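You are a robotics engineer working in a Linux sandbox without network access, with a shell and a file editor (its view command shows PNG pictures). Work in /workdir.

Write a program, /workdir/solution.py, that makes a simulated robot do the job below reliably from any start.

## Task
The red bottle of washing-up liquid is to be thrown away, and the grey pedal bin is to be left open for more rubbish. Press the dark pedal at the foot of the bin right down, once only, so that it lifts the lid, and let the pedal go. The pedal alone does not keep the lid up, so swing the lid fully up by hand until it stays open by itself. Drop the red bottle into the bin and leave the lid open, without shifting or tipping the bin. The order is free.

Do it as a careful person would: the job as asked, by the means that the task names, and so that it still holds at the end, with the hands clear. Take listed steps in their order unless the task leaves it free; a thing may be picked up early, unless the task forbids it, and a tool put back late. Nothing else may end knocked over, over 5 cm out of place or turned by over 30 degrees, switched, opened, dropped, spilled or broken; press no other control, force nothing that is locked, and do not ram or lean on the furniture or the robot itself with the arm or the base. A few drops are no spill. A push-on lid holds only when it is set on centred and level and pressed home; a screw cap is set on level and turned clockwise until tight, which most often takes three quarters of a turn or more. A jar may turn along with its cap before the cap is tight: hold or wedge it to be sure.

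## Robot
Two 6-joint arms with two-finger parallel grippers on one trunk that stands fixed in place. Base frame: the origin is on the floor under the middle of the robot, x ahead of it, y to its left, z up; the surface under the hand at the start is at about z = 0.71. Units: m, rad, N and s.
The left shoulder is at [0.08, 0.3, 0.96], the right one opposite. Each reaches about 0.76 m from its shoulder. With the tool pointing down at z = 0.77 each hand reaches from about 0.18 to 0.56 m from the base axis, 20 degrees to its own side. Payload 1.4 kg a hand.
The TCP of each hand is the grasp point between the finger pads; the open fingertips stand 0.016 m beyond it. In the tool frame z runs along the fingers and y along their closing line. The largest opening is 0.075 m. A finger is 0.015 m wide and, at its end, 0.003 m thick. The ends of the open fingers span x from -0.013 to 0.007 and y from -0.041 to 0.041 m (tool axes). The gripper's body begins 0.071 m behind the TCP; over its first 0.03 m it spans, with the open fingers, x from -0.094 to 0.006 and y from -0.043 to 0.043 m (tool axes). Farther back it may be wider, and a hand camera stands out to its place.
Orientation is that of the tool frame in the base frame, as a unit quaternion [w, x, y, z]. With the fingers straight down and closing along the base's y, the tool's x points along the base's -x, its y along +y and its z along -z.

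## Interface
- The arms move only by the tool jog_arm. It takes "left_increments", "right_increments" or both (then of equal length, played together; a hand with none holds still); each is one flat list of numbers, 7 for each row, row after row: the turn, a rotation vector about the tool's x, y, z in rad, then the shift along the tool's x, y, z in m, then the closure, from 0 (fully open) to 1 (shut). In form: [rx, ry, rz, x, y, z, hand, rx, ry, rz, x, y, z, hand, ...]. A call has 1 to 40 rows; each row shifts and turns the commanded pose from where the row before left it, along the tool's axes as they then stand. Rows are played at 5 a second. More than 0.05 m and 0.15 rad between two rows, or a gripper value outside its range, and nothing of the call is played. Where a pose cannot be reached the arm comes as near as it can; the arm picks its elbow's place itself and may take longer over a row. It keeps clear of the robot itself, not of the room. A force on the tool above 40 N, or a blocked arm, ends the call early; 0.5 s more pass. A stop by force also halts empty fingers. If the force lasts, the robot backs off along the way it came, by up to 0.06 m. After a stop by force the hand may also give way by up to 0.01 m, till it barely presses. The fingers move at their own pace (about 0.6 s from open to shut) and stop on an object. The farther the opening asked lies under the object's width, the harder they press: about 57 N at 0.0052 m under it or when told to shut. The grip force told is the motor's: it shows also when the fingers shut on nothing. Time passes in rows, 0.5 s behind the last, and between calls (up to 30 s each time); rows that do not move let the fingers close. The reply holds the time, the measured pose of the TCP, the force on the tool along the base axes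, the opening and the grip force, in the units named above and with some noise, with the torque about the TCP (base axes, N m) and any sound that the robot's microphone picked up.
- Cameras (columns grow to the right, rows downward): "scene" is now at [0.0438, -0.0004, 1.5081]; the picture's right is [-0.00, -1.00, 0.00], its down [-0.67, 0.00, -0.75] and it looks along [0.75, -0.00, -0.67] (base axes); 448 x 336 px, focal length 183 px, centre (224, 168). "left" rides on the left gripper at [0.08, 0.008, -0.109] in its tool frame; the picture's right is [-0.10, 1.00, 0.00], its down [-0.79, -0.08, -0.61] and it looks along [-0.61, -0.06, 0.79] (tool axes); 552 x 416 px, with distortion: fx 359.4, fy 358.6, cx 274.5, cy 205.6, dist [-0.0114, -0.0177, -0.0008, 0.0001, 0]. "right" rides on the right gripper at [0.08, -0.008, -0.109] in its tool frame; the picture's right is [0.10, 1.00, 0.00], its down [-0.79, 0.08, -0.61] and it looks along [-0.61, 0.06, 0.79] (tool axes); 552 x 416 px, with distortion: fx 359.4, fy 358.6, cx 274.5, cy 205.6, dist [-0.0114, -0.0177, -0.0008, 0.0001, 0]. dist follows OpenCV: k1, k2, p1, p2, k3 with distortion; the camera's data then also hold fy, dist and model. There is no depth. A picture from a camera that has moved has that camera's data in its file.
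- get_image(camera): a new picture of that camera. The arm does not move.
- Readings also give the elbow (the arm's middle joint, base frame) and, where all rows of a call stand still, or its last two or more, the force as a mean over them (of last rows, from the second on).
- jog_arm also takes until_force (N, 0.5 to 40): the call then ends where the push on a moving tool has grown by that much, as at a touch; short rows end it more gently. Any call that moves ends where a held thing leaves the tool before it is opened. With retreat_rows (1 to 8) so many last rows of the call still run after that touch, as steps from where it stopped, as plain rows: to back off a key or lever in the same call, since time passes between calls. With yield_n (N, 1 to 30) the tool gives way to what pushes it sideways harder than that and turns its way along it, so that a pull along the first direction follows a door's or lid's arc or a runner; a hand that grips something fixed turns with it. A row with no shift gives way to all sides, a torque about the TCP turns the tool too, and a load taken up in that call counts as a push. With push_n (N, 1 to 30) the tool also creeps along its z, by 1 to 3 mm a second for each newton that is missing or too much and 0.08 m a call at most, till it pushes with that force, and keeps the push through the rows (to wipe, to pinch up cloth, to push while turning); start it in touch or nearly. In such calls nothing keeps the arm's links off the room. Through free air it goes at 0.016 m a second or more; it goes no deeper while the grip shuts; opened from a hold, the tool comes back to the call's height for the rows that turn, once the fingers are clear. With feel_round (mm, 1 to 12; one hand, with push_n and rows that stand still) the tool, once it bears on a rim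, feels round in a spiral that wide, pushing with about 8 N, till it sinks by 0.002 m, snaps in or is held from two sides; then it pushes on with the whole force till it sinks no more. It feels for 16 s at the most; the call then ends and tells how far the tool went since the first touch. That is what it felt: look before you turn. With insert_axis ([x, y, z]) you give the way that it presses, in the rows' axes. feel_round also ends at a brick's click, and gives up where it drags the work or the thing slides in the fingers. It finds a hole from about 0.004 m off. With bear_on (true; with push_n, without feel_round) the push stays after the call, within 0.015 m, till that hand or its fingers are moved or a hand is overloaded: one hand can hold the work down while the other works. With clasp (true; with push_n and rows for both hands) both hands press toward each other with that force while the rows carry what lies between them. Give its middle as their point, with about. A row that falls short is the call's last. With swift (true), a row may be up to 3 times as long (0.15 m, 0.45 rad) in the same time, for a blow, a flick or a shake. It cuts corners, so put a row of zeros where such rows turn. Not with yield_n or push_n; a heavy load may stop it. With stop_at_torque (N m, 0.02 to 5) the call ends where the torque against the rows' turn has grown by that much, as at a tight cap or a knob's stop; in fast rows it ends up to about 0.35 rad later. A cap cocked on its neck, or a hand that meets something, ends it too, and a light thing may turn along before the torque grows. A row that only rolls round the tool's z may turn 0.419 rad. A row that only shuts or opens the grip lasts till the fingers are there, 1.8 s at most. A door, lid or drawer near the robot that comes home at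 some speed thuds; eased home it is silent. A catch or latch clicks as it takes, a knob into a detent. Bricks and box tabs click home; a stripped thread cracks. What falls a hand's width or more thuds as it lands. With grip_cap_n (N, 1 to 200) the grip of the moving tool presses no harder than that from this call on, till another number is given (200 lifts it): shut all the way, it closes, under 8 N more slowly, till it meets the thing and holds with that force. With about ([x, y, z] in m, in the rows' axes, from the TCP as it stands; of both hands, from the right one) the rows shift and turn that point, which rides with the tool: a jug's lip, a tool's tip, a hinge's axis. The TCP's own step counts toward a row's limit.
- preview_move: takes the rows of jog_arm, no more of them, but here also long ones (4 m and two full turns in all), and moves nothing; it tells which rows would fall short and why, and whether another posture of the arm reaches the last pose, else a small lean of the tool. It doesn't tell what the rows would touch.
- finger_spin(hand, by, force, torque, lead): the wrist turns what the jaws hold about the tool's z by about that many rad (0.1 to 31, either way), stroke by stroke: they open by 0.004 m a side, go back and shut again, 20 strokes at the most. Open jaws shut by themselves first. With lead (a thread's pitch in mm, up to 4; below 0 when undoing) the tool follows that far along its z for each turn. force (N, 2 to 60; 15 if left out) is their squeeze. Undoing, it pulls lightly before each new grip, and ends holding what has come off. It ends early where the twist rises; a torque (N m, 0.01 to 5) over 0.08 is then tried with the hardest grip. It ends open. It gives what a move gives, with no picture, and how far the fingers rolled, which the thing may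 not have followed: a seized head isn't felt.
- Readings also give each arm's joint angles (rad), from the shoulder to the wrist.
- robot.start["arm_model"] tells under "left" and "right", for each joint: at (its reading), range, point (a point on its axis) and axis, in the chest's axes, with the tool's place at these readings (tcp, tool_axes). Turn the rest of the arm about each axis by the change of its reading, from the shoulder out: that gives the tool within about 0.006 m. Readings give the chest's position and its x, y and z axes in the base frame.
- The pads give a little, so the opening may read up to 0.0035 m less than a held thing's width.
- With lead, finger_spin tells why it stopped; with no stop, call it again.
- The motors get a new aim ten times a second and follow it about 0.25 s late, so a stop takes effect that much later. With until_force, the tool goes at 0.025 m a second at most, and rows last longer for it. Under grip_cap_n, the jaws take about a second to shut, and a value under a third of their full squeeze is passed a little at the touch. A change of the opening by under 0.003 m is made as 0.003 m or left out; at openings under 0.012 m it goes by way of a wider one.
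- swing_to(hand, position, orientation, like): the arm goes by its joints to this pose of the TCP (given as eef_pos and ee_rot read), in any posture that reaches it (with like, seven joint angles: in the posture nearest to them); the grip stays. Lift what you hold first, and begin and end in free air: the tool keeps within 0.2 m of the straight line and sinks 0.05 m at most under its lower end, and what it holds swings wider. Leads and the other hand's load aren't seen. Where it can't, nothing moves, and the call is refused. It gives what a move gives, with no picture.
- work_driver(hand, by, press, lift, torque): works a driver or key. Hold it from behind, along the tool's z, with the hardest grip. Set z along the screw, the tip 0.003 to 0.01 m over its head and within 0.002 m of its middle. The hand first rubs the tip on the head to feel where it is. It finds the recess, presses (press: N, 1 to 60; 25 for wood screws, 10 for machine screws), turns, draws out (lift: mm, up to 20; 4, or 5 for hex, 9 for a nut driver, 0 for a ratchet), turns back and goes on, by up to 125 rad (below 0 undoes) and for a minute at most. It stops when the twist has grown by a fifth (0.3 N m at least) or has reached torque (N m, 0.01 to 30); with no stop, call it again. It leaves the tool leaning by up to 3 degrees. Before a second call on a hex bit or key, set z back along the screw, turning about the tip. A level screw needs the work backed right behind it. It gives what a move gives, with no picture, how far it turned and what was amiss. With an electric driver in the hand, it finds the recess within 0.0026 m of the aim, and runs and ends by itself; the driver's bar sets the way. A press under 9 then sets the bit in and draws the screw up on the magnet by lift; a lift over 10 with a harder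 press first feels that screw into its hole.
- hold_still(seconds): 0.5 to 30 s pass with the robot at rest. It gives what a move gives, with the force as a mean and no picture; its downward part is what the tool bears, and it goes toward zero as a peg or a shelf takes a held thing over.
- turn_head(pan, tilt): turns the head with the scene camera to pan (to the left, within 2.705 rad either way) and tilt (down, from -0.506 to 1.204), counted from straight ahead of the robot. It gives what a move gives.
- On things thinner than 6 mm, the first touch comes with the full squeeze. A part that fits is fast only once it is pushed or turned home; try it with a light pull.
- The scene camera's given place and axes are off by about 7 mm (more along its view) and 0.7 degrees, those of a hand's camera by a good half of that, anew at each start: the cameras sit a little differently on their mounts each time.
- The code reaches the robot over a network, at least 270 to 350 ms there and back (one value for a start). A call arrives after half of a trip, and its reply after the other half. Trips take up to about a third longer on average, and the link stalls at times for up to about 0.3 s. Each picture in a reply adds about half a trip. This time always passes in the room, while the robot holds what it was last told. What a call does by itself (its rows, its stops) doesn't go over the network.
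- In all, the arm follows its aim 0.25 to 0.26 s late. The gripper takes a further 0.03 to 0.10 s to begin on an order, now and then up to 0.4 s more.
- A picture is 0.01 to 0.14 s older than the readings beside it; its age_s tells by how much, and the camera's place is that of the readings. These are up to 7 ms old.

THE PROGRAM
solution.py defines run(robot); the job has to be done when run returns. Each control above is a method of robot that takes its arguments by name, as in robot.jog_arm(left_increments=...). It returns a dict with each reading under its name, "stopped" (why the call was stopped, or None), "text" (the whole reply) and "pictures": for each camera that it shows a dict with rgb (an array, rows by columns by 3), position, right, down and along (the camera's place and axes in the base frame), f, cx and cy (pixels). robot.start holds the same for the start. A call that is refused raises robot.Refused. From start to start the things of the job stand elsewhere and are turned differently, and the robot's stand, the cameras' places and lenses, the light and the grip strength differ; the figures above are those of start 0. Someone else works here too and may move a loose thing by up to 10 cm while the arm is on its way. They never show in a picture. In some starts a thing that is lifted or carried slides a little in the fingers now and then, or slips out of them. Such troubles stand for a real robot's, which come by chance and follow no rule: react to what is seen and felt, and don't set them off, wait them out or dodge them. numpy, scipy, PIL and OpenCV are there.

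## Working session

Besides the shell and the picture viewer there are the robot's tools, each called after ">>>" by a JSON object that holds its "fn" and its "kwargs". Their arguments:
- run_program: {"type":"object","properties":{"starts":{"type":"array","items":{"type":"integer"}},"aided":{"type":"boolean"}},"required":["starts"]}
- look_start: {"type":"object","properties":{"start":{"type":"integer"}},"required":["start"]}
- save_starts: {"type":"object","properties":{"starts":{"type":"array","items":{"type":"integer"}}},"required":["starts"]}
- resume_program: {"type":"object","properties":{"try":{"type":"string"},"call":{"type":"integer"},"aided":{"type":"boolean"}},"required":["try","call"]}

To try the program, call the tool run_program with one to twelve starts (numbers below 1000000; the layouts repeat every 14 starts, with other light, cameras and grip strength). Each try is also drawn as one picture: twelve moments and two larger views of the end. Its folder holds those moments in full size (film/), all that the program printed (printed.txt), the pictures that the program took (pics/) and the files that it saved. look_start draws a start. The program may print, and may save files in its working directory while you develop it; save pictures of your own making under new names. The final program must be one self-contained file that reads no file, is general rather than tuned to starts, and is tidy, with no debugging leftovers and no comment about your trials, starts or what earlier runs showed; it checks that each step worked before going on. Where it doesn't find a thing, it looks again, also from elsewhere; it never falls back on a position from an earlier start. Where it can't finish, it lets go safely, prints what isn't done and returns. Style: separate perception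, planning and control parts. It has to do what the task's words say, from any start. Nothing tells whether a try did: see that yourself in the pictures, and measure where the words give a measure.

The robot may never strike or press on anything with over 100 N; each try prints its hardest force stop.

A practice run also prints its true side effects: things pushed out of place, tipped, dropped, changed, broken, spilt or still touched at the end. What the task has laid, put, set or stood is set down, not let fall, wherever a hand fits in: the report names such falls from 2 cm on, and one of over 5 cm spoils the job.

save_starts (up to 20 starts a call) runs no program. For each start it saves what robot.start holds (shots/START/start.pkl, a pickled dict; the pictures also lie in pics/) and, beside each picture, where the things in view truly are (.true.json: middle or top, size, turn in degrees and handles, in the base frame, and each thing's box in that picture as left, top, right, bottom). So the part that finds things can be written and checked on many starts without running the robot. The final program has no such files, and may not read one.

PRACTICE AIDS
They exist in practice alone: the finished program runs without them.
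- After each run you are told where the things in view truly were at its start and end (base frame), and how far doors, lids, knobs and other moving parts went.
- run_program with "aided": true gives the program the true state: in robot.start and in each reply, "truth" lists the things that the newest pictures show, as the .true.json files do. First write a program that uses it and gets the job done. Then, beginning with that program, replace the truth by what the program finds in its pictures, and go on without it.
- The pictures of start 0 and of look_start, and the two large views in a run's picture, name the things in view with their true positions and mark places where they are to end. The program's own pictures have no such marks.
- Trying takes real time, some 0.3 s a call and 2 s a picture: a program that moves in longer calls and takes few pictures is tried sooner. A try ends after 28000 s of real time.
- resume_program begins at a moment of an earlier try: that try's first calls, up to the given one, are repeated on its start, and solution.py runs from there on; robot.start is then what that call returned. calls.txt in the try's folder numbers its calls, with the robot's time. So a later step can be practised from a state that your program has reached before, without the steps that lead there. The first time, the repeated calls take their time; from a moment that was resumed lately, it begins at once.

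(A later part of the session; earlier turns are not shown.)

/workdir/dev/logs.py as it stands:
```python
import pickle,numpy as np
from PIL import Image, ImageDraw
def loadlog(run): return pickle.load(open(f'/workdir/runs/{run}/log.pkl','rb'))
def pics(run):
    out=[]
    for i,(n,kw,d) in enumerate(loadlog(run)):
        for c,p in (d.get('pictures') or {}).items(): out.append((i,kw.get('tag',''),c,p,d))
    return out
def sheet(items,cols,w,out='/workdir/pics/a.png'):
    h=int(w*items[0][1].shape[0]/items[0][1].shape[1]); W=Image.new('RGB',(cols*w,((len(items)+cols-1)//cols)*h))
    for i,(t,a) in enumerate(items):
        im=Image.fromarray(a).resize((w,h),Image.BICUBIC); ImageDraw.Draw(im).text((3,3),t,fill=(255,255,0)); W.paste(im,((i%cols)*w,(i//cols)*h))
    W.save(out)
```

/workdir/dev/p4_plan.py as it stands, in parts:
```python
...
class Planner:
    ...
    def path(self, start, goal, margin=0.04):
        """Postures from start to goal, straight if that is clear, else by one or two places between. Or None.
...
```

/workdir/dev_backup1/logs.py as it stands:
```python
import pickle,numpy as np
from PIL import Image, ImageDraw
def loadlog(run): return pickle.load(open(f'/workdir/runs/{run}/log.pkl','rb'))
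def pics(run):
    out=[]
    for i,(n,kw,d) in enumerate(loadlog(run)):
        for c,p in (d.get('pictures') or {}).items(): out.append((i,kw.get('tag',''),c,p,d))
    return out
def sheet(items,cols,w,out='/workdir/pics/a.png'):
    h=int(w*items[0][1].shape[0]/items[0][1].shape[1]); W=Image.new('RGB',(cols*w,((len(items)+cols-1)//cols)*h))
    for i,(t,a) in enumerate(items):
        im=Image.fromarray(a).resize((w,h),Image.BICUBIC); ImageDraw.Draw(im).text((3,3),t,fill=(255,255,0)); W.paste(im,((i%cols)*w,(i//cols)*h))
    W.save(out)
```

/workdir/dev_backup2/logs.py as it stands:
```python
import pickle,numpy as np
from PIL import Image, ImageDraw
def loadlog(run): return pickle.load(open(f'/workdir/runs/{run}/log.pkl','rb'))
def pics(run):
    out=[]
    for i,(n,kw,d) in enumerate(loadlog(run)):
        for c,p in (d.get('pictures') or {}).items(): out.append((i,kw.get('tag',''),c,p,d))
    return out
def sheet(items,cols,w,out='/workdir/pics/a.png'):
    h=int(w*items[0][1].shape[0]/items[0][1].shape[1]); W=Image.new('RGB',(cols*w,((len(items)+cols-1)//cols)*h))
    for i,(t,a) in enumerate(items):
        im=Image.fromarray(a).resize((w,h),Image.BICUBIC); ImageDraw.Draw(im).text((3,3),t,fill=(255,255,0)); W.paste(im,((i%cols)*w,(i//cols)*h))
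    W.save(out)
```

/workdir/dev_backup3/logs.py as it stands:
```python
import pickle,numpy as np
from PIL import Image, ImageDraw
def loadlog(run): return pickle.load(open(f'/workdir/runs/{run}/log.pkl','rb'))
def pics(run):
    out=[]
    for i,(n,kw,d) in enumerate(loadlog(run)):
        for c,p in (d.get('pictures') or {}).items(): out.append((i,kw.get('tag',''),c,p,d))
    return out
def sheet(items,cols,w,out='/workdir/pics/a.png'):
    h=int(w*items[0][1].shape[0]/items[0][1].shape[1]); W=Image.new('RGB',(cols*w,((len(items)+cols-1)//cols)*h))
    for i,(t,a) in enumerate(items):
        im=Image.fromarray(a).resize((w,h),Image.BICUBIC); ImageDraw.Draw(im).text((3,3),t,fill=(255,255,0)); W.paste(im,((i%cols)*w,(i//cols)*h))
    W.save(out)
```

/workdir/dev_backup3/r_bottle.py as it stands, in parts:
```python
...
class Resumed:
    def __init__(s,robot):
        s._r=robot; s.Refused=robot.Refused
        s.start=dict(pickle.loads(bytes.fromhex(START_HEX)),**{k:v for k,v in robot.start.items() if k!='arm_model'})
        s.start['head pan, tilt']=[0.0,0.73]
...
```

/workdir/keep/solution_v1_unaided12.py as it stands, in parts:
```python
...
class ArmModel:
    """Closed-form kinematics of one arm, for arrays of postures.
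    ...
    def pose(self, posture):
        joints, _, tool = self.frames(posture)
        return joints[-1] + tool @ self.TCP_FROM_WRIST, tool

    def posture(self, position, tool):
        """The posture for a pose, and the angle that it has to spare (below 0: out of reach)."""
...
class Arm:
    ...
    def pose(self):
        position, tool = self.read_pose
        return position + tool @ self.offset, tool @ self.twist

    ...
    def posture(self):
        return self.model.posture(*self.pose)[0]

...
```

```bash
cd /workdir; cat > dev/t_txt.py <<'EOF'
import sys; sys.path.insert(0,'/workdir/dev')
from logs import *
L=loadlog(sys.argv[1])
for i in range(int(sys.argv[2]),int(sys.argv[3])+1):
    n,kw,d=L[i]
    print('-----',i,n,kw.get('tag'),len(kw.get('left_increments',[]))//7)
    if n=='jog_arm':
        print('\n'.join(l for l in d['text'].split('\n') if not l.startswith(('right','chest','head','truth','Picture')))[:900])
EOF
python3 dev/t_txt.py 021_start87 76 82; grep -n "" runs/021_start87/detail.txt | tail -32 | cut -c1-220
```

```text
----- 76 jog_arm lift_bottle<carry_bottle 15
t: 160.5
left_eef_pos: [0.7715, 0.2046, 0.9953]
left_ee_rot: [0.564, 0.075, 0.821, -0.041]
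left_ft_force: [-7.1, 1.4, -4.2]
left_ft_torque: [-0.03, -0.15, -0.02]
left_width: 0.0286
left_finger_force: 53.3
left_joint angles: [0.127, 1.218, 0.0, 0.305, 0.415, 1.538, -0.031]
left_elbow: [0.326, 0.2659, 1.0511]
left joints allow a turn about the tool's z of: [0.0, 0.0]
----- 77 jog_arm travel<bring_into_bin 25
t: 166.4
left_eef_pos: [0.6931, 0.2075, 1.3095]
left_ee_rot: [0.762, 0.065, 0.641, -0.059]
left_ft_force: [14.6, -2.7, 10.1]
left_ft_torque: [0.05, 0.06, 0.08]
left_width: 0.0286
left_finger_force: 53.6
left_joint angles: [0.134, 0.89, 0.0, 0.091, 0.419, 1.529, -0.016]
left_elbow: [0.2829, 0.2701, 1.1261]
left joints allow a turn about the tool's z of: [1.92, -1.92]
----- 78 get_image bin_has_moved<bring_into_bin 0
----- 79 jog_arm bring_into_bin<carry_bottle 3
t: 169.7
left_eef_pos: [0.6875, 0.205, 1.3204]
left_ee_rot: [0.769, 0.066, 0.633, -0.061]
left_ft_force: [10.3, -1.1, 3.1]
left_ft_torque: [0.06, 0.21, 0.02]
left_width: 0.0286
left_finger_force: 52.8
left_joint angles: [0.14, 0.878, 0.0, 0.087, 0.412, 1.529, -0.016]
left_elbow: [0.281, 0.2692, 1.1289]
left joints allow a turn about the tool's z of: [0.0, -0.175]
----- 80 jog_arm bring_into_bin<carry_bottle 26
t: 171.3
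left_eef_pos: [0.6813, 0.1943, 1.3293]
left_ee_rot: [0.774, 0.071, 0.625, -0.068]
left_ft_force: [10.6, 0.0, 3.7]
left_ft_torque: [0.05, 0.14, -0.02]
left_width: 0.0286
left_finger_force: 53.6
left_joint angles: [0.159, 0.866, 0.0, 0.087, 0.407, 1.529, -0.016]
left_elbow: [0.278, 0.2649, 1.1311]
left hand out of reach, approached as far as the arm can: row 4 (row 4: joint 3 at its end (1 is at the shoulder); short by 0.008 m and 0.017 rad)
left joints allow a turn about the tool's z of: [0.349, -0.524]
----- 81 jog_arm bring_into_bin<carry_bottle 28
t: 173.4
left_eef_pos: [0.6775, 0.1789, 1.3305]
left_ee_rot: [0.774, 0.08, 0.624, -0.077]
left_ft_force: [4.1, -0.3, -4.4]
left_ft_torque: [0.02, 0.17, 0.01]
left_width: 0.0286
left_finger_force: 53.1
left_joint angles: [0.185, 0.859, 0.0, 0.094, 0.407, 1.531, -0.019]
left_elbow: [0.276, 0.26, 1.132]
left hand out of reach, approached as far as the arm can: row 5 (row 5: joint 3 at its end (1 is at the shoulder); short by 0.01 m and 0.017 rad)
left joints allow a turn about the tool's z of: [0.349, -0.524]
----- 82 jog_arm let_go<throw_away 1
t: 174.8
left_eef_pos: [0.6684, 0.1807, 1.3684]
left_ee_rot: [0.813, 0.076, 0.571, -0.079]
left_ft_force: [12.2, -2.2, 9.3]
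left_mean force: [12.18, -1.99, 7.96]
left_ft_torque: [0.02, 0.13, -0.01]
left_width: 0.0748
left_finger_force: 0.1
left_joint angles: [0.185, 0.846, 0.0, 0.087, 0.295, 1.531, -0.021]
left_elbow: [0.274, 0.26, 1.1351]
left joints allow a turn about the tool's z of: [0.349, -0.524]
heard: thud
66:    66 cap [  0.752   0.199   0.912 122.537   0.141] 75 [0.92 0.79 0.84] [-15.9 -10.5  -5.1  -1.1  -0.8   1.2]
67:67 grip_bottle<throw_away l 140.5 699,207,923 miss 0,0,-1 off -14,-8,-2 L0.0 F -8,1,0 w 75  | -0.0 94.0 ('601,-106', -135.0, 0) ('754,206,822', 0) 
68:    68 cap [  0.752   0.201   0.912 117.934   0.394] 88 [0.91 0.81 0.86] [-17.6  -9.5  -6.9  -1.3  -1.    1.5]
69:69 grip_bottle<throw_away l 144.4 727,204,913 miss 0,0,-1 off -16,-6,-3 L0.0 F -9,2,0 w 75  | -0.0 94.0 ('601,-106', -135.0, 0) ('754,206,822', 0) 
70:    70 cap [  0.751   0.201   0.912 118.017   0.163] 102 [0.92 0.84 0.81] [-19.3  -8.5 -12.8  -1.5  -2.6   1.6]
71:71 grip_bottle<throw_away l 148.1 754,201,902 miss 1,0,0 off -16,-5,-3 L0.0 F -12,2,0 w 75  | -0.0 94.0 ('601,-106', -135.0, 0) ('754,206,822', 0) 
72:    72 cap [  0.751   0.203   0.912 115.768   0.428] 115 [0.85 0.8  0.77] [-21.2  -7.9 -14.6  -1.4  -3.3   1.8]
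73:73 grip_bottle<throw_away l 151.8 753,202,901 miss 1,0,1 off -16,-4,-3 L0.0 F -10,0,0 w 75  | -0.0 94.0 ('601,-106', -135.0, 0) ('754,206,822', 0) 
74:74 grip_bottle<throw_away l 153.3 754,202,901 miss 0,1,1 off -16,-4,-3 L0.0 F 0,0,1 w 29  | -0.0 94.0 ('601,-106', -135.0, 0) ('754,207,823', 0) 
75:75 lift_bottle<carry_bottle l 156.5 757,201,905 miss -3,1,-3 off -16,-4,-3 L-6.2 F -11,1,-6 w 29  | -0.0 94.0 ('601,-106', -135.0, 0) ('756,206,823', 1) 
76:76 lift_bottle<carry_bottle l 160.5 755,201,992 miss -2,2,-15 off -16,-4,-4 L-6.2 F -7,1,-4 w 29  | -0.0 94.0 ('601,-106', -135.0, 0) ('756,206,896', 1) 
77:77 travel<bring_into_bin l 166.4 681,203,1298 miss -7,-2,14 off -12,-4,-11 L-6.2 F 15,-3,10 w 29  | -0.0 94.0 ('601,-106', -135.0, 0) ('708,203,1225', 21) 
78:    78 bin [  0.591  -0.109 -44.793] 209 [0.85 0.73 0.79 0.8  0.71] [ 0.  -0.   0.6  0.2  0.  -0. ]
79:79 bring_into_bin<carry_bottle l 169.7 676,201,1309 miss -2,0,3 off -12,-4,-11 L-6.2 F 10,-1,3 w 29  | -0.0 94.0 ('601,-106', -135.0, 0) ('703,201,1235', 21) 
80:80 bring_into_bin<carry_bottle l 171.3 670,190,1318 miss -102,-280,-6 off -12,-4,-12 L-6.2 F 11,0,4 w 29  | -0.0 94.0 ('601,-106', -135.0, 0) ('696,190,1244', 21) 
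81:81 bring_into_bin<carry_bottle l 173.4 666,175,1319 miss -83,-277,-107 off -12,-4,-12 L-6.2 F 4,0,-4 w 29  | -0.0 94.0 ('601,-106', -135.0, 0) ('692,174,1245', 20) 
82:82 let_go<throw_away l 174.8 658,177,1356 miss 8,-2,-37 off -10,-4,-13 L-6.2 F 12,-2,9 w 75  | -0.0 94.0 ('601,-106', -135.0, 0) ('625,392,728', 97) thud
83:83 let_go<throw_away l 176.7 658,177,1356 miss 8,-2,-37 off -10,-4,-13 L-6.2 F 13,-2,9 w 75  | -0.0 94.0 ('601,-106', -135.0, 0) ('565,387,25', 90) thud, thud
84:84 back_off<throw_away l 178.1 640,179,1382 miss -54,12,23 off -10,-4,-13 L0.0 F 9,-1,8 w 75  | -0.0 94.0 ('601,-106', -135.0, 0) ('566,386,25', 90) 
85:    85 bottle [  0.273   0.178   0.912 127.861  -1.443] 9 [0.46 0.52 0.33 0.06] [ 0.  -0.   0.5  0.2  0.  -0. ]
86:86 travel<withdraw l 181.0 640,183,1368 miss -370,147,-388 off -10,-4,-13 L0.0 F 13,-4,14 w 75  | -0.0 94.0 ('601,-106', -135.0, 0) ('566,386,25', 90) 
87:    87 bottle [  0.274   0.178   0.912 131.226  -1.62 ] 8 [0.48 0.5  0.32 0.06] [ 0.  -0.   0.5  0.2  0.  -0. ]
88:    89 bottle [  0.272   0.189   0.912 128.198  -1.636] 10 [0.41 0.62 0.34 0.13] [ 0.  -0.   0.5  0.2  0.  -0. ]
89:    91 bottle [  0.272   0.166   0.912 130.059  -1.749] 9 [0.42 0.49 0.31 0.05] [ 0.  -0.   0.5  0.2  0.  -0. ]
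90:    93 bottle [  0.263   0.175   0.912 -49.138   1.343] 9 [0.55 0.51 0.34 0.08] [ 0.  -0.   0.5  0.2  0.  -0. ]
91:    bottle None
92:    bottle None
93:    bottle None
94:    99 bottle [  0.274   0.178   0.912 131.905  -1.811] 9 [0.46 0.51 0.33 0.09] [ 0.  -0.   0.5  0.2  0.  -0. ]
95:100 travel<withdraw l 199.1 639,192,1360 miss -369,138,-380 off -11,-4,-12 L0.0 F 6,0,9 w 75  | -0.0 94.0 ('601,-106', -135.0, 0) ('566,386,25', 90) 
96:    101 bottle [  0.272   0.177   0.912 130.345  -1.624] 9 [0.44 0.51 0.34 0.08] [ 0.  -0.   0.5  0.2  0.  -0. ]
97:102 travel<withdraw r 201.5 270,-332,979 miss 0,2,1 off 0,0,0 L0.0 F 1,0,0 w 0  | -0.0 94.0 ('601,-106', -135.0, 0) ('566,386,25', 90) 
```

```bash
cd /workdir; cat > dev/t_stretch.py <<'EOF'
import sys,glob,os; sys.path.insert(0,'/workdir/dev'); sys.path.insert(0,'/workdir')
from logs import *
import importlib.util
spec=importlib.util.spec_from_file_location('S','/workdir/keep/solution_v1_unaided12.py'); S=importlib.util.module_from_spec(spec); sys.modules['S']=S; spec.loader.exec_module(S)
from scipy.spatial.transform import Rotation as R
errs=[]
for pat in sys.argv[1:]:
  for run in sorted(glob.glob(f'/workdir/runs/{pat}*')):
    if not os.path.exists(run+'/log.pkl'): continue
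    L=loadlog(os.path.basename(run))
    if 'arm_model' not in L[0][2]: continue
    out=[]
    for side in('left','right'):
        m=S.ArmModel(L[0][2],side); lo=9
        for i,(n,kw,d) in enumerate(L):
            if side+'_joint angles' in d:
                q=np.array(d[side+'_joint angles'])[[0,1,3,4,5,6]]-[0,0,0,0,np.pi/2,0]
                e=m.pose(q)[0]-d[side+'_eef_pos']; errs.append(e)
                if q[2]<lo: lo,at=q[2],kw.get('tag','')[:10]
        if lo<0.55: out.append(f'{side} {lo:.2f} {at}')
    sh=[(kw['tag'][:10],d['text'][d['text'].find('(row'):][8:30]) for n,kw,d in L[1:] if 'out of reach' in d.get('text','')]
    if out or sh: print(os.path.basename(run),int(run.split('start')[1])%14,out,sh[:4])
errs=np.array(errs)*1000; print(errs.mean(0),errs.std(0),np.abs(errs).max(0))
print(m.limits)
EOF
python3 dev/t_stretch.py 01 021; cat dev/r_bottle.py; ls runs | tail -30 | tr '\n' ' '
```

```text
010_start34 6 ['left 0.40 let_go<thr'] []
011_start34 6 ['left 0.29 carry_into'] [('carry_into', ' the arm is stretched;'), ('carry_into', 'the arm is stretched; '), ('carry_into', 'the arm is stretched; ')]
013_start40 12 ['left 0.48 carry_into'] []
013_start42 0 ['left 0.50 carry_into'] []
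013_start44 2 ['left 0.48 carry_into'] []
013_start45 3 ['left 0.41 lift_bottl'] []
013_start48 6 ['left 0.24 let_go<thr'] [('lift_bottl', 'the arm is stretched; '), ('carry_into', ' the arm is stretched;')]
013_start50 8 ['left 0.47 carry_into'] []
016_start57 1 ['left 0.29 bring_into'] []
016_start63 7 ['left 0.46 lift_bottl'] []
016_start68 12 ['left 0.05 bring_into'] [('lift_bottl', 'joint 4 at its end (1 '), ('lift_bottl', 'joint 4 at its end (1 ')]
018_start57 1 ['left 0.45 bring_into'] []
018_start68 12 ['left 0.22 grip_bottl'] [('lift_bottl', 'the arm is stretched; '), ('lift_bottl', " the arm can't take th"), ('grip_bottl', "the arm can't take tha"), ('grip_bottl', "the arm can't take tha")]
018_start71 1 ['left 0.32 bring_into'] [('bring_into', ' the arm is stretched;'), ('bring_into', 'the arm is stretched; ')]
018_start74 4 ['left 0.52 lift_bottl'] []
021_start85 1 ['left 0.47 bring_into'] []
021_start87 3 ['left 0.09 travel<wit'] [('bring_into', 'joint 3 at its end (1 '), ('bring_into', 'joint 3 at its end (1 '), ('back_off<t', 'joint 3 at its end (1 '), ('travel<wit', 'joint 3 at its end (1 ')]
021_start90 6 ['left 0.30 let_go<thr'] [('bring_into', ' the arm is stretched;'), ('bring_into', 'the arm is stretched; ')]
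021_start92 8 ['left 0.36 bring_into'] [('bring_into', ' the arm is stretched;')]
[ -9.71214722 243.78948754  -0.4526742 ] [ 22.22644434 343.31398028   3.71642014] [171.3276262  959.11846838  31.31610428]
[[-1.74532925  1.74532925]
 [-1.53589     2.05949   ]
 [ 0.03491     3.05433   ]
 [-1.53589     1.53589   ]
 [-1.53588633  1.53589367]
 [-2.05949     2.05949   ]]

# dev only: resume with the lid open, go straight to the bottle
class Resumed:
    def __init__(s,robot):
        s._r=robot; s.Refused=robot.Refused
        s.start=dict(pickle.loads(bytes.fromhex(START_HEX)),**{k:v for k,v in robot.start.items() if k!='arm_model'})
        s.start['head pan, tilt']=[0.0,0.73]
    def __getattr__(s,n): return getattr(s._r,n)
def resumed_job(robot):
    job=Job(Logged(Resumed(robot)))
    job.head.glance=None
    for arm in job.arms:
        if arm.opening<0.01: arm.closure=SHUT
    job.bin,job.head.error=job.head.search(find_bin,0.0,LID_OPEN); job.pressed=True
    return job
def run(robot):
    try:
        job=resumed_job(robot)
        if 'prepare' in globals(): prepare(job)
        job.throw_away(); job.check_lid_open(); print('done')
    except Unfinished as e: print('UNFINISHED',e)
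    finally: pickle.dump(LOG,open('log.pkl','wb'))
017_start65 018_start57 018_start60 018_start65 018_start68 018_start70 018_start71 018_start74 018_start75 019_start60 020_start100 020_start101 020_start102 020_start103 020_start104 020_start105 020_start106 020_start107 020_start108 020_start109 020_start110 020_start111 021_start84 021_start85 021_start86 021_start87 021_start88 021_start90 021_start92 021_start95 
```

```bash
cd /workdir; cat > dev/t_model.py <<'EOF'
import sys,glob,os; sys.path.insert(0,'/workdir/dev'); sys.path.insert(0,'/workdir')
from logs import *
import importlib.util
spec=importlib.util.spec_from_file_location('S','/workdir/keep/solution_v1_unaided12.py'); S=importlib.util.module_from_spec(spec); sys.modules['S']=S; spec.loader.exec_module(S)
from scipy.spatial.transform import Rotation as R
np.set_printoptions(precision=3,suppress=True,linewidth=200)
for run in sys.argv[1:]:
    L=loadlog(run)
    for side in('left','right'):
        m=S.ArmModel(L[0][2],side); D=[];E=[]
        for i,(n,kw,d) in enumerate(L):
            if side+'_joint angles' in d:
                q=np.array(d[side+'_joint angles'])[[0,1,3,4,5,6]]-[0,0,0,0,np.pi/2,0]
                w,x,y,z=d[side+'_ee_rot']; T=R.from_quat([x,y,z,w]).as_matrix()
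                p=m.posture(np.array(d[side+'_eef_pos']),T)[0]
                if q[2]>0.45: D.append(p-q)
                E.append(1000*(m.pose(q)[0]-d[side+'_eef_pos']))
        print(run,side,'dq',np.abs(D).max(0),'dp',np.abs(E).max(0),m.base)
    print(L[0][2]['left_joint angles'],L[0][2]['right_joint angles'],L[0][2]['left_eef_pos'],L[0][2]['right_eef_pos'])
print(L[0][2]['arm_model']['right'])
EOF
python3 dev/t_model.py 021_start87 021_start90 021_start84; cat dev/ed.py dev/mk.sh dev/final.sh dev/sb.sh
```

```text
021_start87 left dq [1.41  0.003 0.005 0.004 0.003 1.999] dp [ 16.003 617.096   4.855] [0.06 0.3  0.96]
021_start87 right dq [0.002 0.003 0.002 0.004 2.495 0.003] dp [171.328 271.783  25.045] [ 0.06 -0.3   0.96]
[0.005, 0.466, 0.0, 1.63, 1.047, 1.564, -0.003] [0.005, 0.468, 0.0, 1.628, 1.045, 1.581, -0.003] [0.3967, 0.2973, 0.8848] [0.3968, -0.2996, 0.8841]
021_start90 left dq [1.289 0.003 0.006 0.007 0.003 2.036] dp [ 95.39  921.294   5.913] [0.06 0.3  0.96]
021_start90 right dq [0.002 0.003 0.002 0.003 1.926 0.003] dp [121.224 245.448   5.806] [ 0.06 -0.3   0.96]
[0.005, 0.463, 0.0, 1.618, 1.068, 1.564, -0.003] [0.005, 0.14, 0.0, 2.065, 0.934, 1.571, -0.003] [0.3959, 0.2977, 0.8894] [0.3064, -0.2989, 0.8842]
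021_start84 left dq [2.019 0.003 0.004 0.004 0.004 1.054] dp [ 44.278 839.172   6.336] [0.06 0.3  0.96]
021_start84 right dq [0.002 0.003 0.002 0.002 1.024 0.002] dp [ 85.419 138.489   1.005] [ 0.06 -0.3   0.96]
[0.005, 0.466, 0.0, 1.627, 1.04, 1.564, -0.003] [0.005, 0.468, 0.0, 1.63, 1.038, 1.574, -0.005] [0.3989, 0.2972, 0.8846] [0.3985, -0.2992, 0.8836]
{'at': [0.00471, 0.46845, 0.0, 1.62944, 1.03865, 1.57464, -0.00559], 'range': [[-2.58309, 3.01942], [-1.53589, 2.05949], [0.0, 0.0], [0.03491, 3.05433], [-1.53589, 1.53589], [0.03491, 3.10669], [-2.05949, 2.05949]], 'point': [[0.06, -0.3, -0.0409], [0.08, -0.2999, 0.0], [0.08, -0.2999, 0.0], [0.1992, -0.2993, 0.2356], [0.4411, -0.2982, 0.1642], [0.481, -0.298, 0.0904], [0.4417, -0.2984, 0.0549]], 'axis': [[0.0, 0.0, 1.0], [-0.0047, 1.0, 0.0], [0.0, 0.0, 0.0], [-0.0047, 1.0, 0.0], [-0.0047, 1.0, 0.0], [-1.0, -0.0047, -0.0051], [0.0051, -0.0038, -1.0]], 'slides': [False, False, False, False, False, False, False], 'tcp': [0.3984, -0.2993, -0.0763], 'tool_axes': [[-0.9999, -0.0103, -0.0051], [-0.0103, 0.9999, -0.0039], [0.0051, -0.0038, -1.0]]}
def sub(path, old, new):
    s=open(path).read()
    assert s.count(old)==1, (path, old, s.count(old))
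    open(path,'w').write(s.replace(old,new))
def between(path, a, b, new):
    s=open(path).read(); i=s.index(a); j=s.index(b,i) if b else len(s)
    open(path,'w').write(s[:i]+new+s[j:])
#!/bin/bash
cd /workdir/dev; cat p[0-6]*.py dbg.py $1 > ../solution.py; python3 -m py_compile ../solution.py
#!/bin/bash
cd /workdir/dev
cat p[0-6]*.py | grep -vE "^\s+(note|show)\(" | python3 -c "
import sys,re
s=sys.stdin.read()
s=re.sub(r'\n{4,}','\n\n\n',s)
s=re.sub(r'([^\n])\n\n(# -----|@dataclass|class |def )',r'\1\n\n\n\2',s)
s=re.sub(r'(# -----[^\n]*)\n\n\n',r'\1\n\n',s)
sys.stdout.write(s.rstrip()+'\n')" > ../solution.py
python3 -m py_compile ../solution.py
#!/bin/bash
sed -E 's/<[a-z_]+//; s/\| [-0-9.]+ [0-9.]+ \([^)]*\)/|/; s/stopped in row/ROW/; s/\((left|right) hand\): the held.*one\./SLIP/; s/ +/ /g' runs/$1/detail.txt | grep -vE "${2:-^XX}" | cut -c1-130
```

```bash
cd /workdir; cat > solution.py <<'EOF'
import numpy as np
def run(robot):
    def p(tag,d): print(tag,d['t'],d['left_eef_pos'],d['left_ee_rot'],d['left_joint angles'],d['left_width'],d['left_finger_force'],d['stopped'],[l for l in d['text'].split('\n') if not l.startswith(('left_','right','chest','head','t:'))])
    d=robot.start; p('start',d)
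    pos=list(np.array(d['left_eef_pos'])+[-0.008,0,-0.003])
    d=robot.swing_to(hand='left',position=pos,orientation=list(d['left_ee_rot']),like=[0.005,0.466,0.0,1.627,1.04,1.564,-0.003]); print(pos); p('swing',d)
    d=robot.hold_still(seconds=1); p('still',d)
    d=robot.jog_arm(left_increments=[0,0,0,0,0,-0.01,1.0]*6); p('back',d)
    pos=list(d['left_eef_pos'])
    d=robot.swing_to(hand='left',position=pos,orientation=list(d['left_ee_rot']),like=[0.005,0.466,0.0,1.627,1.04,1.564,-0.003]); print(pos); p('swing',d)
    d=robot.hold_still(seconds=1); p('still',d)
EOF
```

```text
(no output)
```

>>> {"fn": "resume_program", "kwargs": {"try": "021_start87", "call": 80}}

```text
start 87: the program ran to its end; ended at 180 s after 5 calls; force stops 0; side effects: washing up liquid is still touched; picture: runs/022_start87/film.png
truly, at the start (base frame, m): pedal middle [0.495, 0.0, 0.749], turned to -0.0 degrees (shut 0.0, open 6.0); pedal bin lid middle [0.6, -0.105, 1.073], turned to -0.0 degrees (shut 0.0, open 94.0); washing-up liquid middle [0.754, 0.206, 0.822], turned -151.0 degrees; pedal bin middle [0.601, -0.106, 0.882], turned -135.0 degrees; black tin lid middle [0.405, -0.313, 0.727], turned -135.0 degrees; black polish tin middle [0.405, -0.313, 0.719], turned -135.0 degrees; nail brush middle [0.329, -0.392, 0.727], turned -147.0 degrees; sponge middle [0.243, -0.476, 0.726]; sticker middle [0.624, -0.313, 0.71], turned -125.0 degrees; right desk drawer middle [0.227, -0.284, 0.615], slid to 0.0 (shut 0.0, open 0.26); yellow toothbrush middle [0.737, -0.262, 0.718], turned -25.0 degrees; left desk drawer middle [0.581, 0.07, 0.615], slid to 0.0 (shut 0.0, open 0.26)
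truly, at the end (base frame, m): pedal middle [0.495, 0.0, 0.749], turned to -0.0 degrees (shut 0.0, open 6.0); pedal bin lid middle [0.706, -0.211, 1.184], turned to 94.0 degrees (shut 0.0, open 94.0); washing-up liquid middle [0.649, 0.197, 1.056], turned -151.0 degrees; pedal bin middle [0.601, -0.106, 0.882], turned -135.0 degrees; nail brush middle [0.329, -0.392, 0.727], turned -147.0 degrees; black tin lid middle [0.405, -0.313, 0.727], turned -135.0 degrees; sponge middle [0.243, -0.476, 0.726]; black polish tin middle [0.405, -0.313, 0.719], turned -135.0 degrees; bar of soap middle [0.151, -0.575, 0.734], turned -135.0 degrees; right desk drawer middle [0.227, -0.284, 0.615], slid to 0.0 (shut 0.0, open 0.26); soap dish middle [0.151, -0.575, 0.722], turned -135.0 degrees; sticker middle [0.624, -0.313, 0.71], turned -125.0 degrees
truly, parts that move: pedal turns from 0 (shut) to 6 (open) degrees: -0 at the start, -0 to 6.5 on the way, -0 at the end; pedal bin lid turns from 0 (shut) to 94 (open) degrees: -0 at the start, -0 to 94 on the way, 94 at the end; right desk drawer slides from 0 (shut) to 260 (open) mm: 0 at the start, 0 to 0 on the way, 0 at the end; left desk drawer slides from 0 (shut) to 260 (open) mm: 0 at the start, 0 to 0 on the way, 0 at the end
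start 171.3 [0.681, 0.1942, 1.3292] [0.774, 0.071, 0.625, -0.069] [0.159, 0.866, 0.0, 0.087, 0.407, 1.529, -0.016] 0.0286 52.7 None ['left hand out of reach, approached as far as the arm can: row 4 (row 4: joint 3 at its end (1 is at the shoulder); short by 0.008 m and 0.017 rad)', "left joints allow a turn about the tool's z of: [0.349, -0.524]"]
[np.float64(0.673), np.float64(0.1942), np.float64(1.3262)]
swing 172.7 [0.6921, 0.1921, 1.2506] [0.69, 0.078, 0.717, -0.064] [0.159, 0.911, 0.0, 0.093, 0.606, 1.529, -0.017] 0.0286 53.4 None []
still 174.6 [0.6922, 0.1921, 1.2503] [0.689, 0.078, 0.717, -0.064] [0.159, 0.911, 0.0, 0.094, 0.606, 1.529, -0.017] 0.0286 52.7 None []
back 177.1 [0.6882, 0.1934, 1.1918] [0.615, 0.082, 0.782, -0.06] [0.159, 0.93, 0.0, 0.12, 0.761, 1.529, -0.017] 0.0286 52.9 stopped in row 6 (left hand): the arm was blocked; the commanded pose is now the measured one ["left joints allow a turn about the tool's z of: [0.349, -0.524]", 'stops so far: 1', 'stopped in row 6 (left hand): the arm was blocked; the commanded pose is now the measured one']
[0.6882, 0.1934, 1.1918]
swing 178.4 [0.686, 0.1939, 1.136] [0.548, 0.085, 0.83, -0.056] [0.159, 0.981, 0.0, 0.122, 0.871, 1.529, -0.019] 0.0286 53.1 None ['stops so far: 1']
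still 180.2 [0.6859, 0.1938, 1.1354] [0.548, 0.085, 0.831, -0.056] [0.159, 0.983, 0.0, 0.122, 0.871, 1.527, -0.019] 0.0286 53.0 None ['stops so far: 1']
```

```bash
cd /workdir; cat > solution.py <<'EOF'
import numpy as np
from scipy.spatial.transform import Rotation as R
def run(robot):
    def p(tag,d): print(tag,d['t'],d['left_eef_pos'],d['left_ee_rot'],d['left_joint angles'],d['left_width'],d['stopped'],[l for l in d['text'].split('\n') if not l.startswith(('left_','left joints','right','chest','head','t:'))])
    d=robot.start; p('start',d)
    w,x,y,z=d['left_ee_rot']; T=R.from_rotvec([-0.04,-0.28,0])*R.from_quat([x,y,z,w]); x,y,z,w=T.as_quat()
    pos=[0.615,0.203,1.405]
    d=robot.swing_to(hand='left',position=pos,orientation=[w,x,y,z],like=[0.005,0.466,0.0,1.627,1.04,1.564,-0.003]); p('swing',d)
    d=robot.jog_arm(left_increments=[0,0,0,0,0,0,1.0]*3); p('zero',d)
    d=robot.jog_arm(left_increments=[0,0,0,0,0,-0.005,1.0]*6); p('back',d)
    d=robot.jog_arm(left_increments=[0,0,0,0,0,0.005,1.0]*6); p('forth',d)
    d=robot.swing_to(hand='left',position=pos,orientation=[w,x,y,z],like=[0.005,0.466,0.0,1.627,1.04,1.564,-0.003]); p('swing',d)
EOF
```

```text
(no output)
```

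>>> {"fn": "resume_program", "kwargs": {"try": "021_start87", "call": 80}}

```text
start 87: the program ran to its end; ended at 180 s after 5 calls; force stops 0; side effects: washing up liquid is still touched; picture: runs/023_start87/film.png
truly, at the start (base frame, m): pedal middle [0.495, 0.0, 0.749], turned to -0.0 degrees (shut 0.0, open 6.0); pedal bin lid middle [0.6, -0.105, 1.073], turned to -0.0 degrees (shut 0.0, open 94.0); washing-up liquid middle [0.754, 0.206, 0.822], turned -151.0 degrees; pedal bin middle [0.601, -0.106, 0.882], turned -135.0 degrees; black tin lid middle [0.405, -0.313, 0.727], turned -135.0 degrees; black polish tin middle [0.405, -0.313, 0.719], turned -135.0 degrees; nail brush middle [0.329, -0.392, 0.727], turned -147.0 degrees; sponge middle [0.243, -0.476, 0.726]; sticker middle [0.624, -0.313, 0.71], turned -125.0 degrees; right desk drawer middle [0.227, -0.284, 0.615], slid to 0.0 (shut 0.0, open 0.26); yellow toothbrush middle [0.737, -0.262, 0.718], turned -25.0 degrees; left desk drawer middle [0.581, 0.07, 0.615], slid to 0.0 (shut 0.0, open 0.26)
truly, at the end (base frame, m): pedal middle [0.495, 0.0, 0.749], turned to -0.0 degrees (shut 0.0, open 6.0); pedal bin lid middle [0.706, -0.211, 1.184], turned to 94.0 degrees (shut 0.0, open 94.0); washing-up liquid middle [0.67, 0.195, 1.239], turned -151.0 degrees; pedal bin middle [0.601, -0.106, 0.882], turned -135.0 degrees; nail brush middle [0.329, -0.392, 0.727], turned -147.0 degrees; black tin lid middle [0.405, -0.313, 0.727], turned -135.0 degrees; sponge middle [0.243, -0.476, 0.726]; black polish tin middle [0.405, -0.313, 0.719], turned -135.0 degrees; bar of soap middle [0.151, -0.575, 0.734], turned -135.0 degrees; right desk drawer middle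 [0.227, -0.284, 0.615], slid to 0.0 (shut 0.0, open 0.26); soap dish middle [0.151, -0.575, 0.722], turned -135.0 degrees; sticker middle [0.624, -0.313, 0.71], turned -125.0 degrees
truly, parts that move: pedal turns from 0 (shut) to 6 (open) degrees: -0 at the start, -0 to -0 on the way, -0 at the end; pedal bin lid turns from 0 (shut) to 94 (open) degrees: -0 at the start, -0 to 94 on the way, 94 at the end; right desk drawer slides from 0 (shut) to 260 (open) mm: 0 at the start, 0 to 0 on the way, 0 at the end; left desk drawer slides from 0 (shut) to 260 (open) mm: 0 at the start, 0 to 0 on the way, 0 at the end
start 171.3 [0.681, 0.1942, 1.3292] [0.774, 0.071, 0.625, -0.069] [0.159, 0.866, 0.0, 0.087, 0.407, 1.529, -0.016] 0.0286 None ['left hand out of reach, approached as far as the arm can: row 4 (row 4: joint 3 at its end (1 is at the shoulder); short by 0.008 m and 0.017 rad)']
swing 172.9 [0.6737, 0.1953, 1.3387] [0.778, 0.073, 0.621, -0.067] [0.159, 0.846, 0.0, 0.087, 0.419, 1.529, -0.021] 0.0286 None []
zero 174.4 [0.6737, 0.1952, 1.3385] [0.778, 0.073, 0.621, -0.067] [0.159, 0.846, 0.0, 0.087, 0.419, 1.529, -0.021] 0.0286 None []
back 176.9 [0.686, 0.1934, 1.281] [0.718, 0.078, 0.689, -0.064] [0.159, 0.869, 0.0, 0.119, 0.545, 1.529, -0.021] 0.0286 stopped in row 6 (left hand): the arm was blocked; the commanded pose is now the measured one ['stops so far: 1', 'stopped in row 6 (left hand): the arm was blocked; the commanded pose is now the measured one']
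forth 178.0 [0.6964, 0.1917, 1.262] [0.708, 0.078, 0.699, -0.063] [0.159, 0.866, 0.0, 0.192, 0.504, 1.529, -0.021] 0.0286 None ['left hand out of reach, approached as far as the arm can: row 1 (row 1: the arm is stretched; short by 0.003 m and 0.0 rad)', 'stops so far: 1']
swing 179.5 [0.6648, 0.1965, 1.326] [0.75, 0.077, 0.654, -0.064] [0.161, 0.824, 0.0, 0.082, 0.531, 1.529, -0.026] 0.0286 None ['stops so far: 1']
```

```bash
cd /workdir; cat > /tmp/t.py <<'EOF'
import sys; sys.path.insert(0,'/workdir/dev')
from logs import *
import importlib.util
spec=importlib.util.spec_from_file_location('S','/workdir/keep/solution_v1_unaided12.py'); S=importlib.util.module_from_spec(spec); sys.modules['S']=S; spec.loader.exec_module(S)
from scipy.spatial.transform import Rotation as R
np.set_printoptions(precision=3,suppress=True)
L=loadlog('021_start87'); m=S.ArmModel(L[0][2],'left')
w,x,y,z=L[80][2]['left_ee_rot']; T=R.from_rotvec([-0.04,-0.28,0])*R.from_quat([x,y,z,w])
for pos in ([0.641,0.209,1.418],[0.615,0.203,1.405],[0.59,0.205,1.39],[0.56,0.205,1.38]): print(pos,m.posture(np.array(pos),T.as_matrix()))
# elbow of the commanded pose, call by call
p=np.array(L[0][2]['left_eef_pos']); w,x,y,z=L[0][2]['left_ee_rot']; M=R.from_quat([x,y,z,w]).as_matrix()
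for i,(n,kw,d) in enumerate(L[:81]):
    if n=='jog_arm' and 'left_increments' in kw:
        out=[]
        for r in np.reshape(kw['left_increments'],(-1,7)):
            p=p+M@r[3:6]; M=M@R.from_rotvec(r[:3]).as_matrix(); q,s=m.posture(p,M); out.append(round(float(s+0.15),2))
        if i>=74: print(i,d['left_joint angles'][3],out)
EOF
python3 /tmp/t.py
sed -i 's/pos=\[0.615,0.203,1.405\]/pos=[0.56,0.205,1.38]/' solution.py
```

```text
[0.641, 0.209, 1.418] (array([-0.139,  0.56 ,  0.567, -0.049, -0.06 ,  0.012]), np.float64(0.17656584381643511))
[0.615, 0.203, 1.405] (array([-0.164,  0.348,  0.958, -0.228, -0.039,  0.023]), np.float64(0.5676481651703609))
[0.59, 0.205, 1.39] (array([-0.169,  0.201,  1.217, -0.34 , -0.034,  0.026]), np.float64(0.826726699609232))
[0.56, 0.205, 1.38] (array([-0.184,  0.067,  1.414, -0.402, -0.02 ,  0.033]), np.float64(1.0234563812372948))
74 0.737 [0.49]
75 0.738 [0.49, 0.49, 0.49, 0.49, 0.48, 0.48, 0.48, 0.48, 0.47, 0.47, 0.47, 0.47]
76 0.305 [0.47, 0.46, 0.45, 0.44, 0.41, 0.39, 0.35, 0.31, 0.27, 0.21, 0.13, -0.0, -0.01, -0.02, -0.02]
77 0.091 [-0.02, -0.01, -0.0, -0.0, 0.04, 0.06, 0.08, 0.1, 0.12, 0.13, 0.14, 0.16, 0.17, 0.18, 0.19, 0.2, 0.21, 0.22, 0.23, 0.23, 0.24, 0.24, 0.24, 0.25, 0.25]
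79 0.087 [0.25, 0.27, 0.27]
80 0.087 [0.28, 0.29, 0.31, 0.33, 0.35, 0.37, 0.39, 0.41, 0.43, 0.43, 0.44, 0.43, 0.42, 0.4, 0.38, 0.34, 0.29, 0.23, 0.15, -0.01, -0.03, -0.05, -0.06, -0.07, -0.08, -0.08]
```

>>> {"fn": "resume_program", "kwargs": {"try": "021_start87", "call": 80}}

```text
start 87: the program ran to its end; ended at 180 s after 5 calls; force stops 0; side effects: washing up liquid is still touched; picture: runs/024_start87/film.png
truly, at the start (base frame, m): pedal middle [0.495, 0.0, 0.749], turned to -0.0 degrees (shut 0.0, open 6.0); pedal bin lid middle [0.6, -0.105, 1.073], turned to -0.0 degrees (shut 0.0, open 94.0); washing-up liquid middle [0.754, 0.206, 0.822], turned -151.0 degrees; pedal bin middle [0.601, -0.106, 0.882], turned -135.0 degrees; black tin lid middle [0.405, -0.313, 0.727], turned -135.0 degrees; black polish tin middle [0.405, -0.313, 0.719], turned -135.0 degrees; nail brush middle [0.329, -0.392, 0.727], turned -147.0 degrees; sponge middle [0.243, -0.476, 0.726]; sticker middle [0.624, -0.313, 0.71], turned -125.0 degrees; right desk drawer middle [0.227, -0.284, 0.615], slid to 0.0 (shut 0.0, open 0.26); yellow toothbrush middle [0.737, -0.262, 0.718], turned -25.0 degrees; left desk drawer middle [0.581, 0.07, 0.615], slid to 0.0 (shut 0.0, open 0.26)
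truly, at the end (base frame, m): pedal middle [0.495, 0.0, 0.749], turned to -0.0 degrees (shut 0.0, open 6.0); pedal bin lid middle [0.706, -0.211, 1.184], turned to 94.0 degrees (shut 0.0, open 94.0); washing-up liquid middle [0.668, 0.189, 1.207], turned -152.0 degrees; pedal bin middle [0.601, -0.106, 0.882], turned -135.0 degrees; nail brush middle [0.329, -0.392, 0.727], turned -147.0 degrees; black tin lid middle [0.405, -0.313, 0.727], turned -135.0 degrees; sponge middle [0.243, -0.476, 0.726]; black polish tin middle [0.405, -0.313, 0.719], turned -135.0 degrees; bar of soap middle [0.151, -0.575, 0.734], turned -135.0 degrees; right desk drawer middle [0.227, -0.284, 0.615], slid to 0.0 (shut 0.0, open 0.26); soap dish middle [0.151, -0.575, 0.722], turned -135.0 degrees; sticker middle [0.624, -0.313, 0.71], turned -125.0 degrees
truly, parts that move: pedal turns from 0 (shut) to 6 (open) degrees: -0 at the start, -0 to -0 on the way, -0 at the end; pedal bin lid turns from 0 (shut) to 94 (open) degrees: -0 at the start, -0 to 94 on the way, 94 at the end; right desk drawer slides from 0 (shut) to 260 (open) mm: 0 at the start, 0 to 0 on the way, 0 at the end; left desk drawer slides from 0 (shut) to 260 (open) mm: 0 at the start, 0 to 0 on the way, 0 at the end
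start 171.3 [0.681, 0.1942, 1.3292] [0.774, 0.071, 0.625, -0.069] [0.159, 0.866, 0.0, 0.087, 0.407, 1.529, -0.016] 0.0286 None ['left hand out of reach, approached as far as the arm can: row 4 (row 4: joint 3 at its end (1 is at the shoulder); short by 0.008 m and 0.017 rad)']
swing 173.2 [0.6631, 0.1923, 1.3432] [0.771, 0.076, 0.628, -0.069] [0.168, 0.82, 0.0, 0.084, 0.468, 1.532, -0.023] 0.0286 None []
zero 175.2 [0.6762, 0.1906, 1.2833] [0.709, 0.081, 0.697, -0.065] [0.168, 0.848, 0.0, 0.113, 0.593, 1.531, -0.023] 0.0286 stopped in row 3 (left hand): the arm was blocked; the commanded pose is now the measured one ['stops so far: 1', 'stopped in row 3 (left hand): the arm was blocked; the commanded pose is now the measured one']
back 176.4 [0.6779, 0.1897, 1.2715] [0.698, 0.082, 0.709, -0.064] [0.168, 0.869, 0.0, 0.093, 0.628, 1.531, -0.023] 0.0286 None ['left hand out of reach, approached as far as the arm can: row 2 (row 2: joint 3 at its end (1 is at the shoulder); short by 0.007 m and 0.0 rad)', 'stops so far: 1']
forth 177.7 [0.6853, 0.1884, 1.2651] [0.697, 0.082, 0.709, -0.065] [0.168, 0.831, 0.0, 0.209, 0.552, 1.531, -0.023] 0.0286 None ['left hand out of reach, approached as far as the arm can: row 2 (row 2: the arm is stretched; short by 0.006 m and 0.0 rad)', 'stops so far: 1']
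swing 179.5 [0.6714, 0.1895, 1.2944] [0.719, 0.081, 0.688, -0.066] [0.169, 0.848, 0.0, 0.086, 0.593, 1.531, -0.024] 0.0286 None ['stops so far: 1']
```

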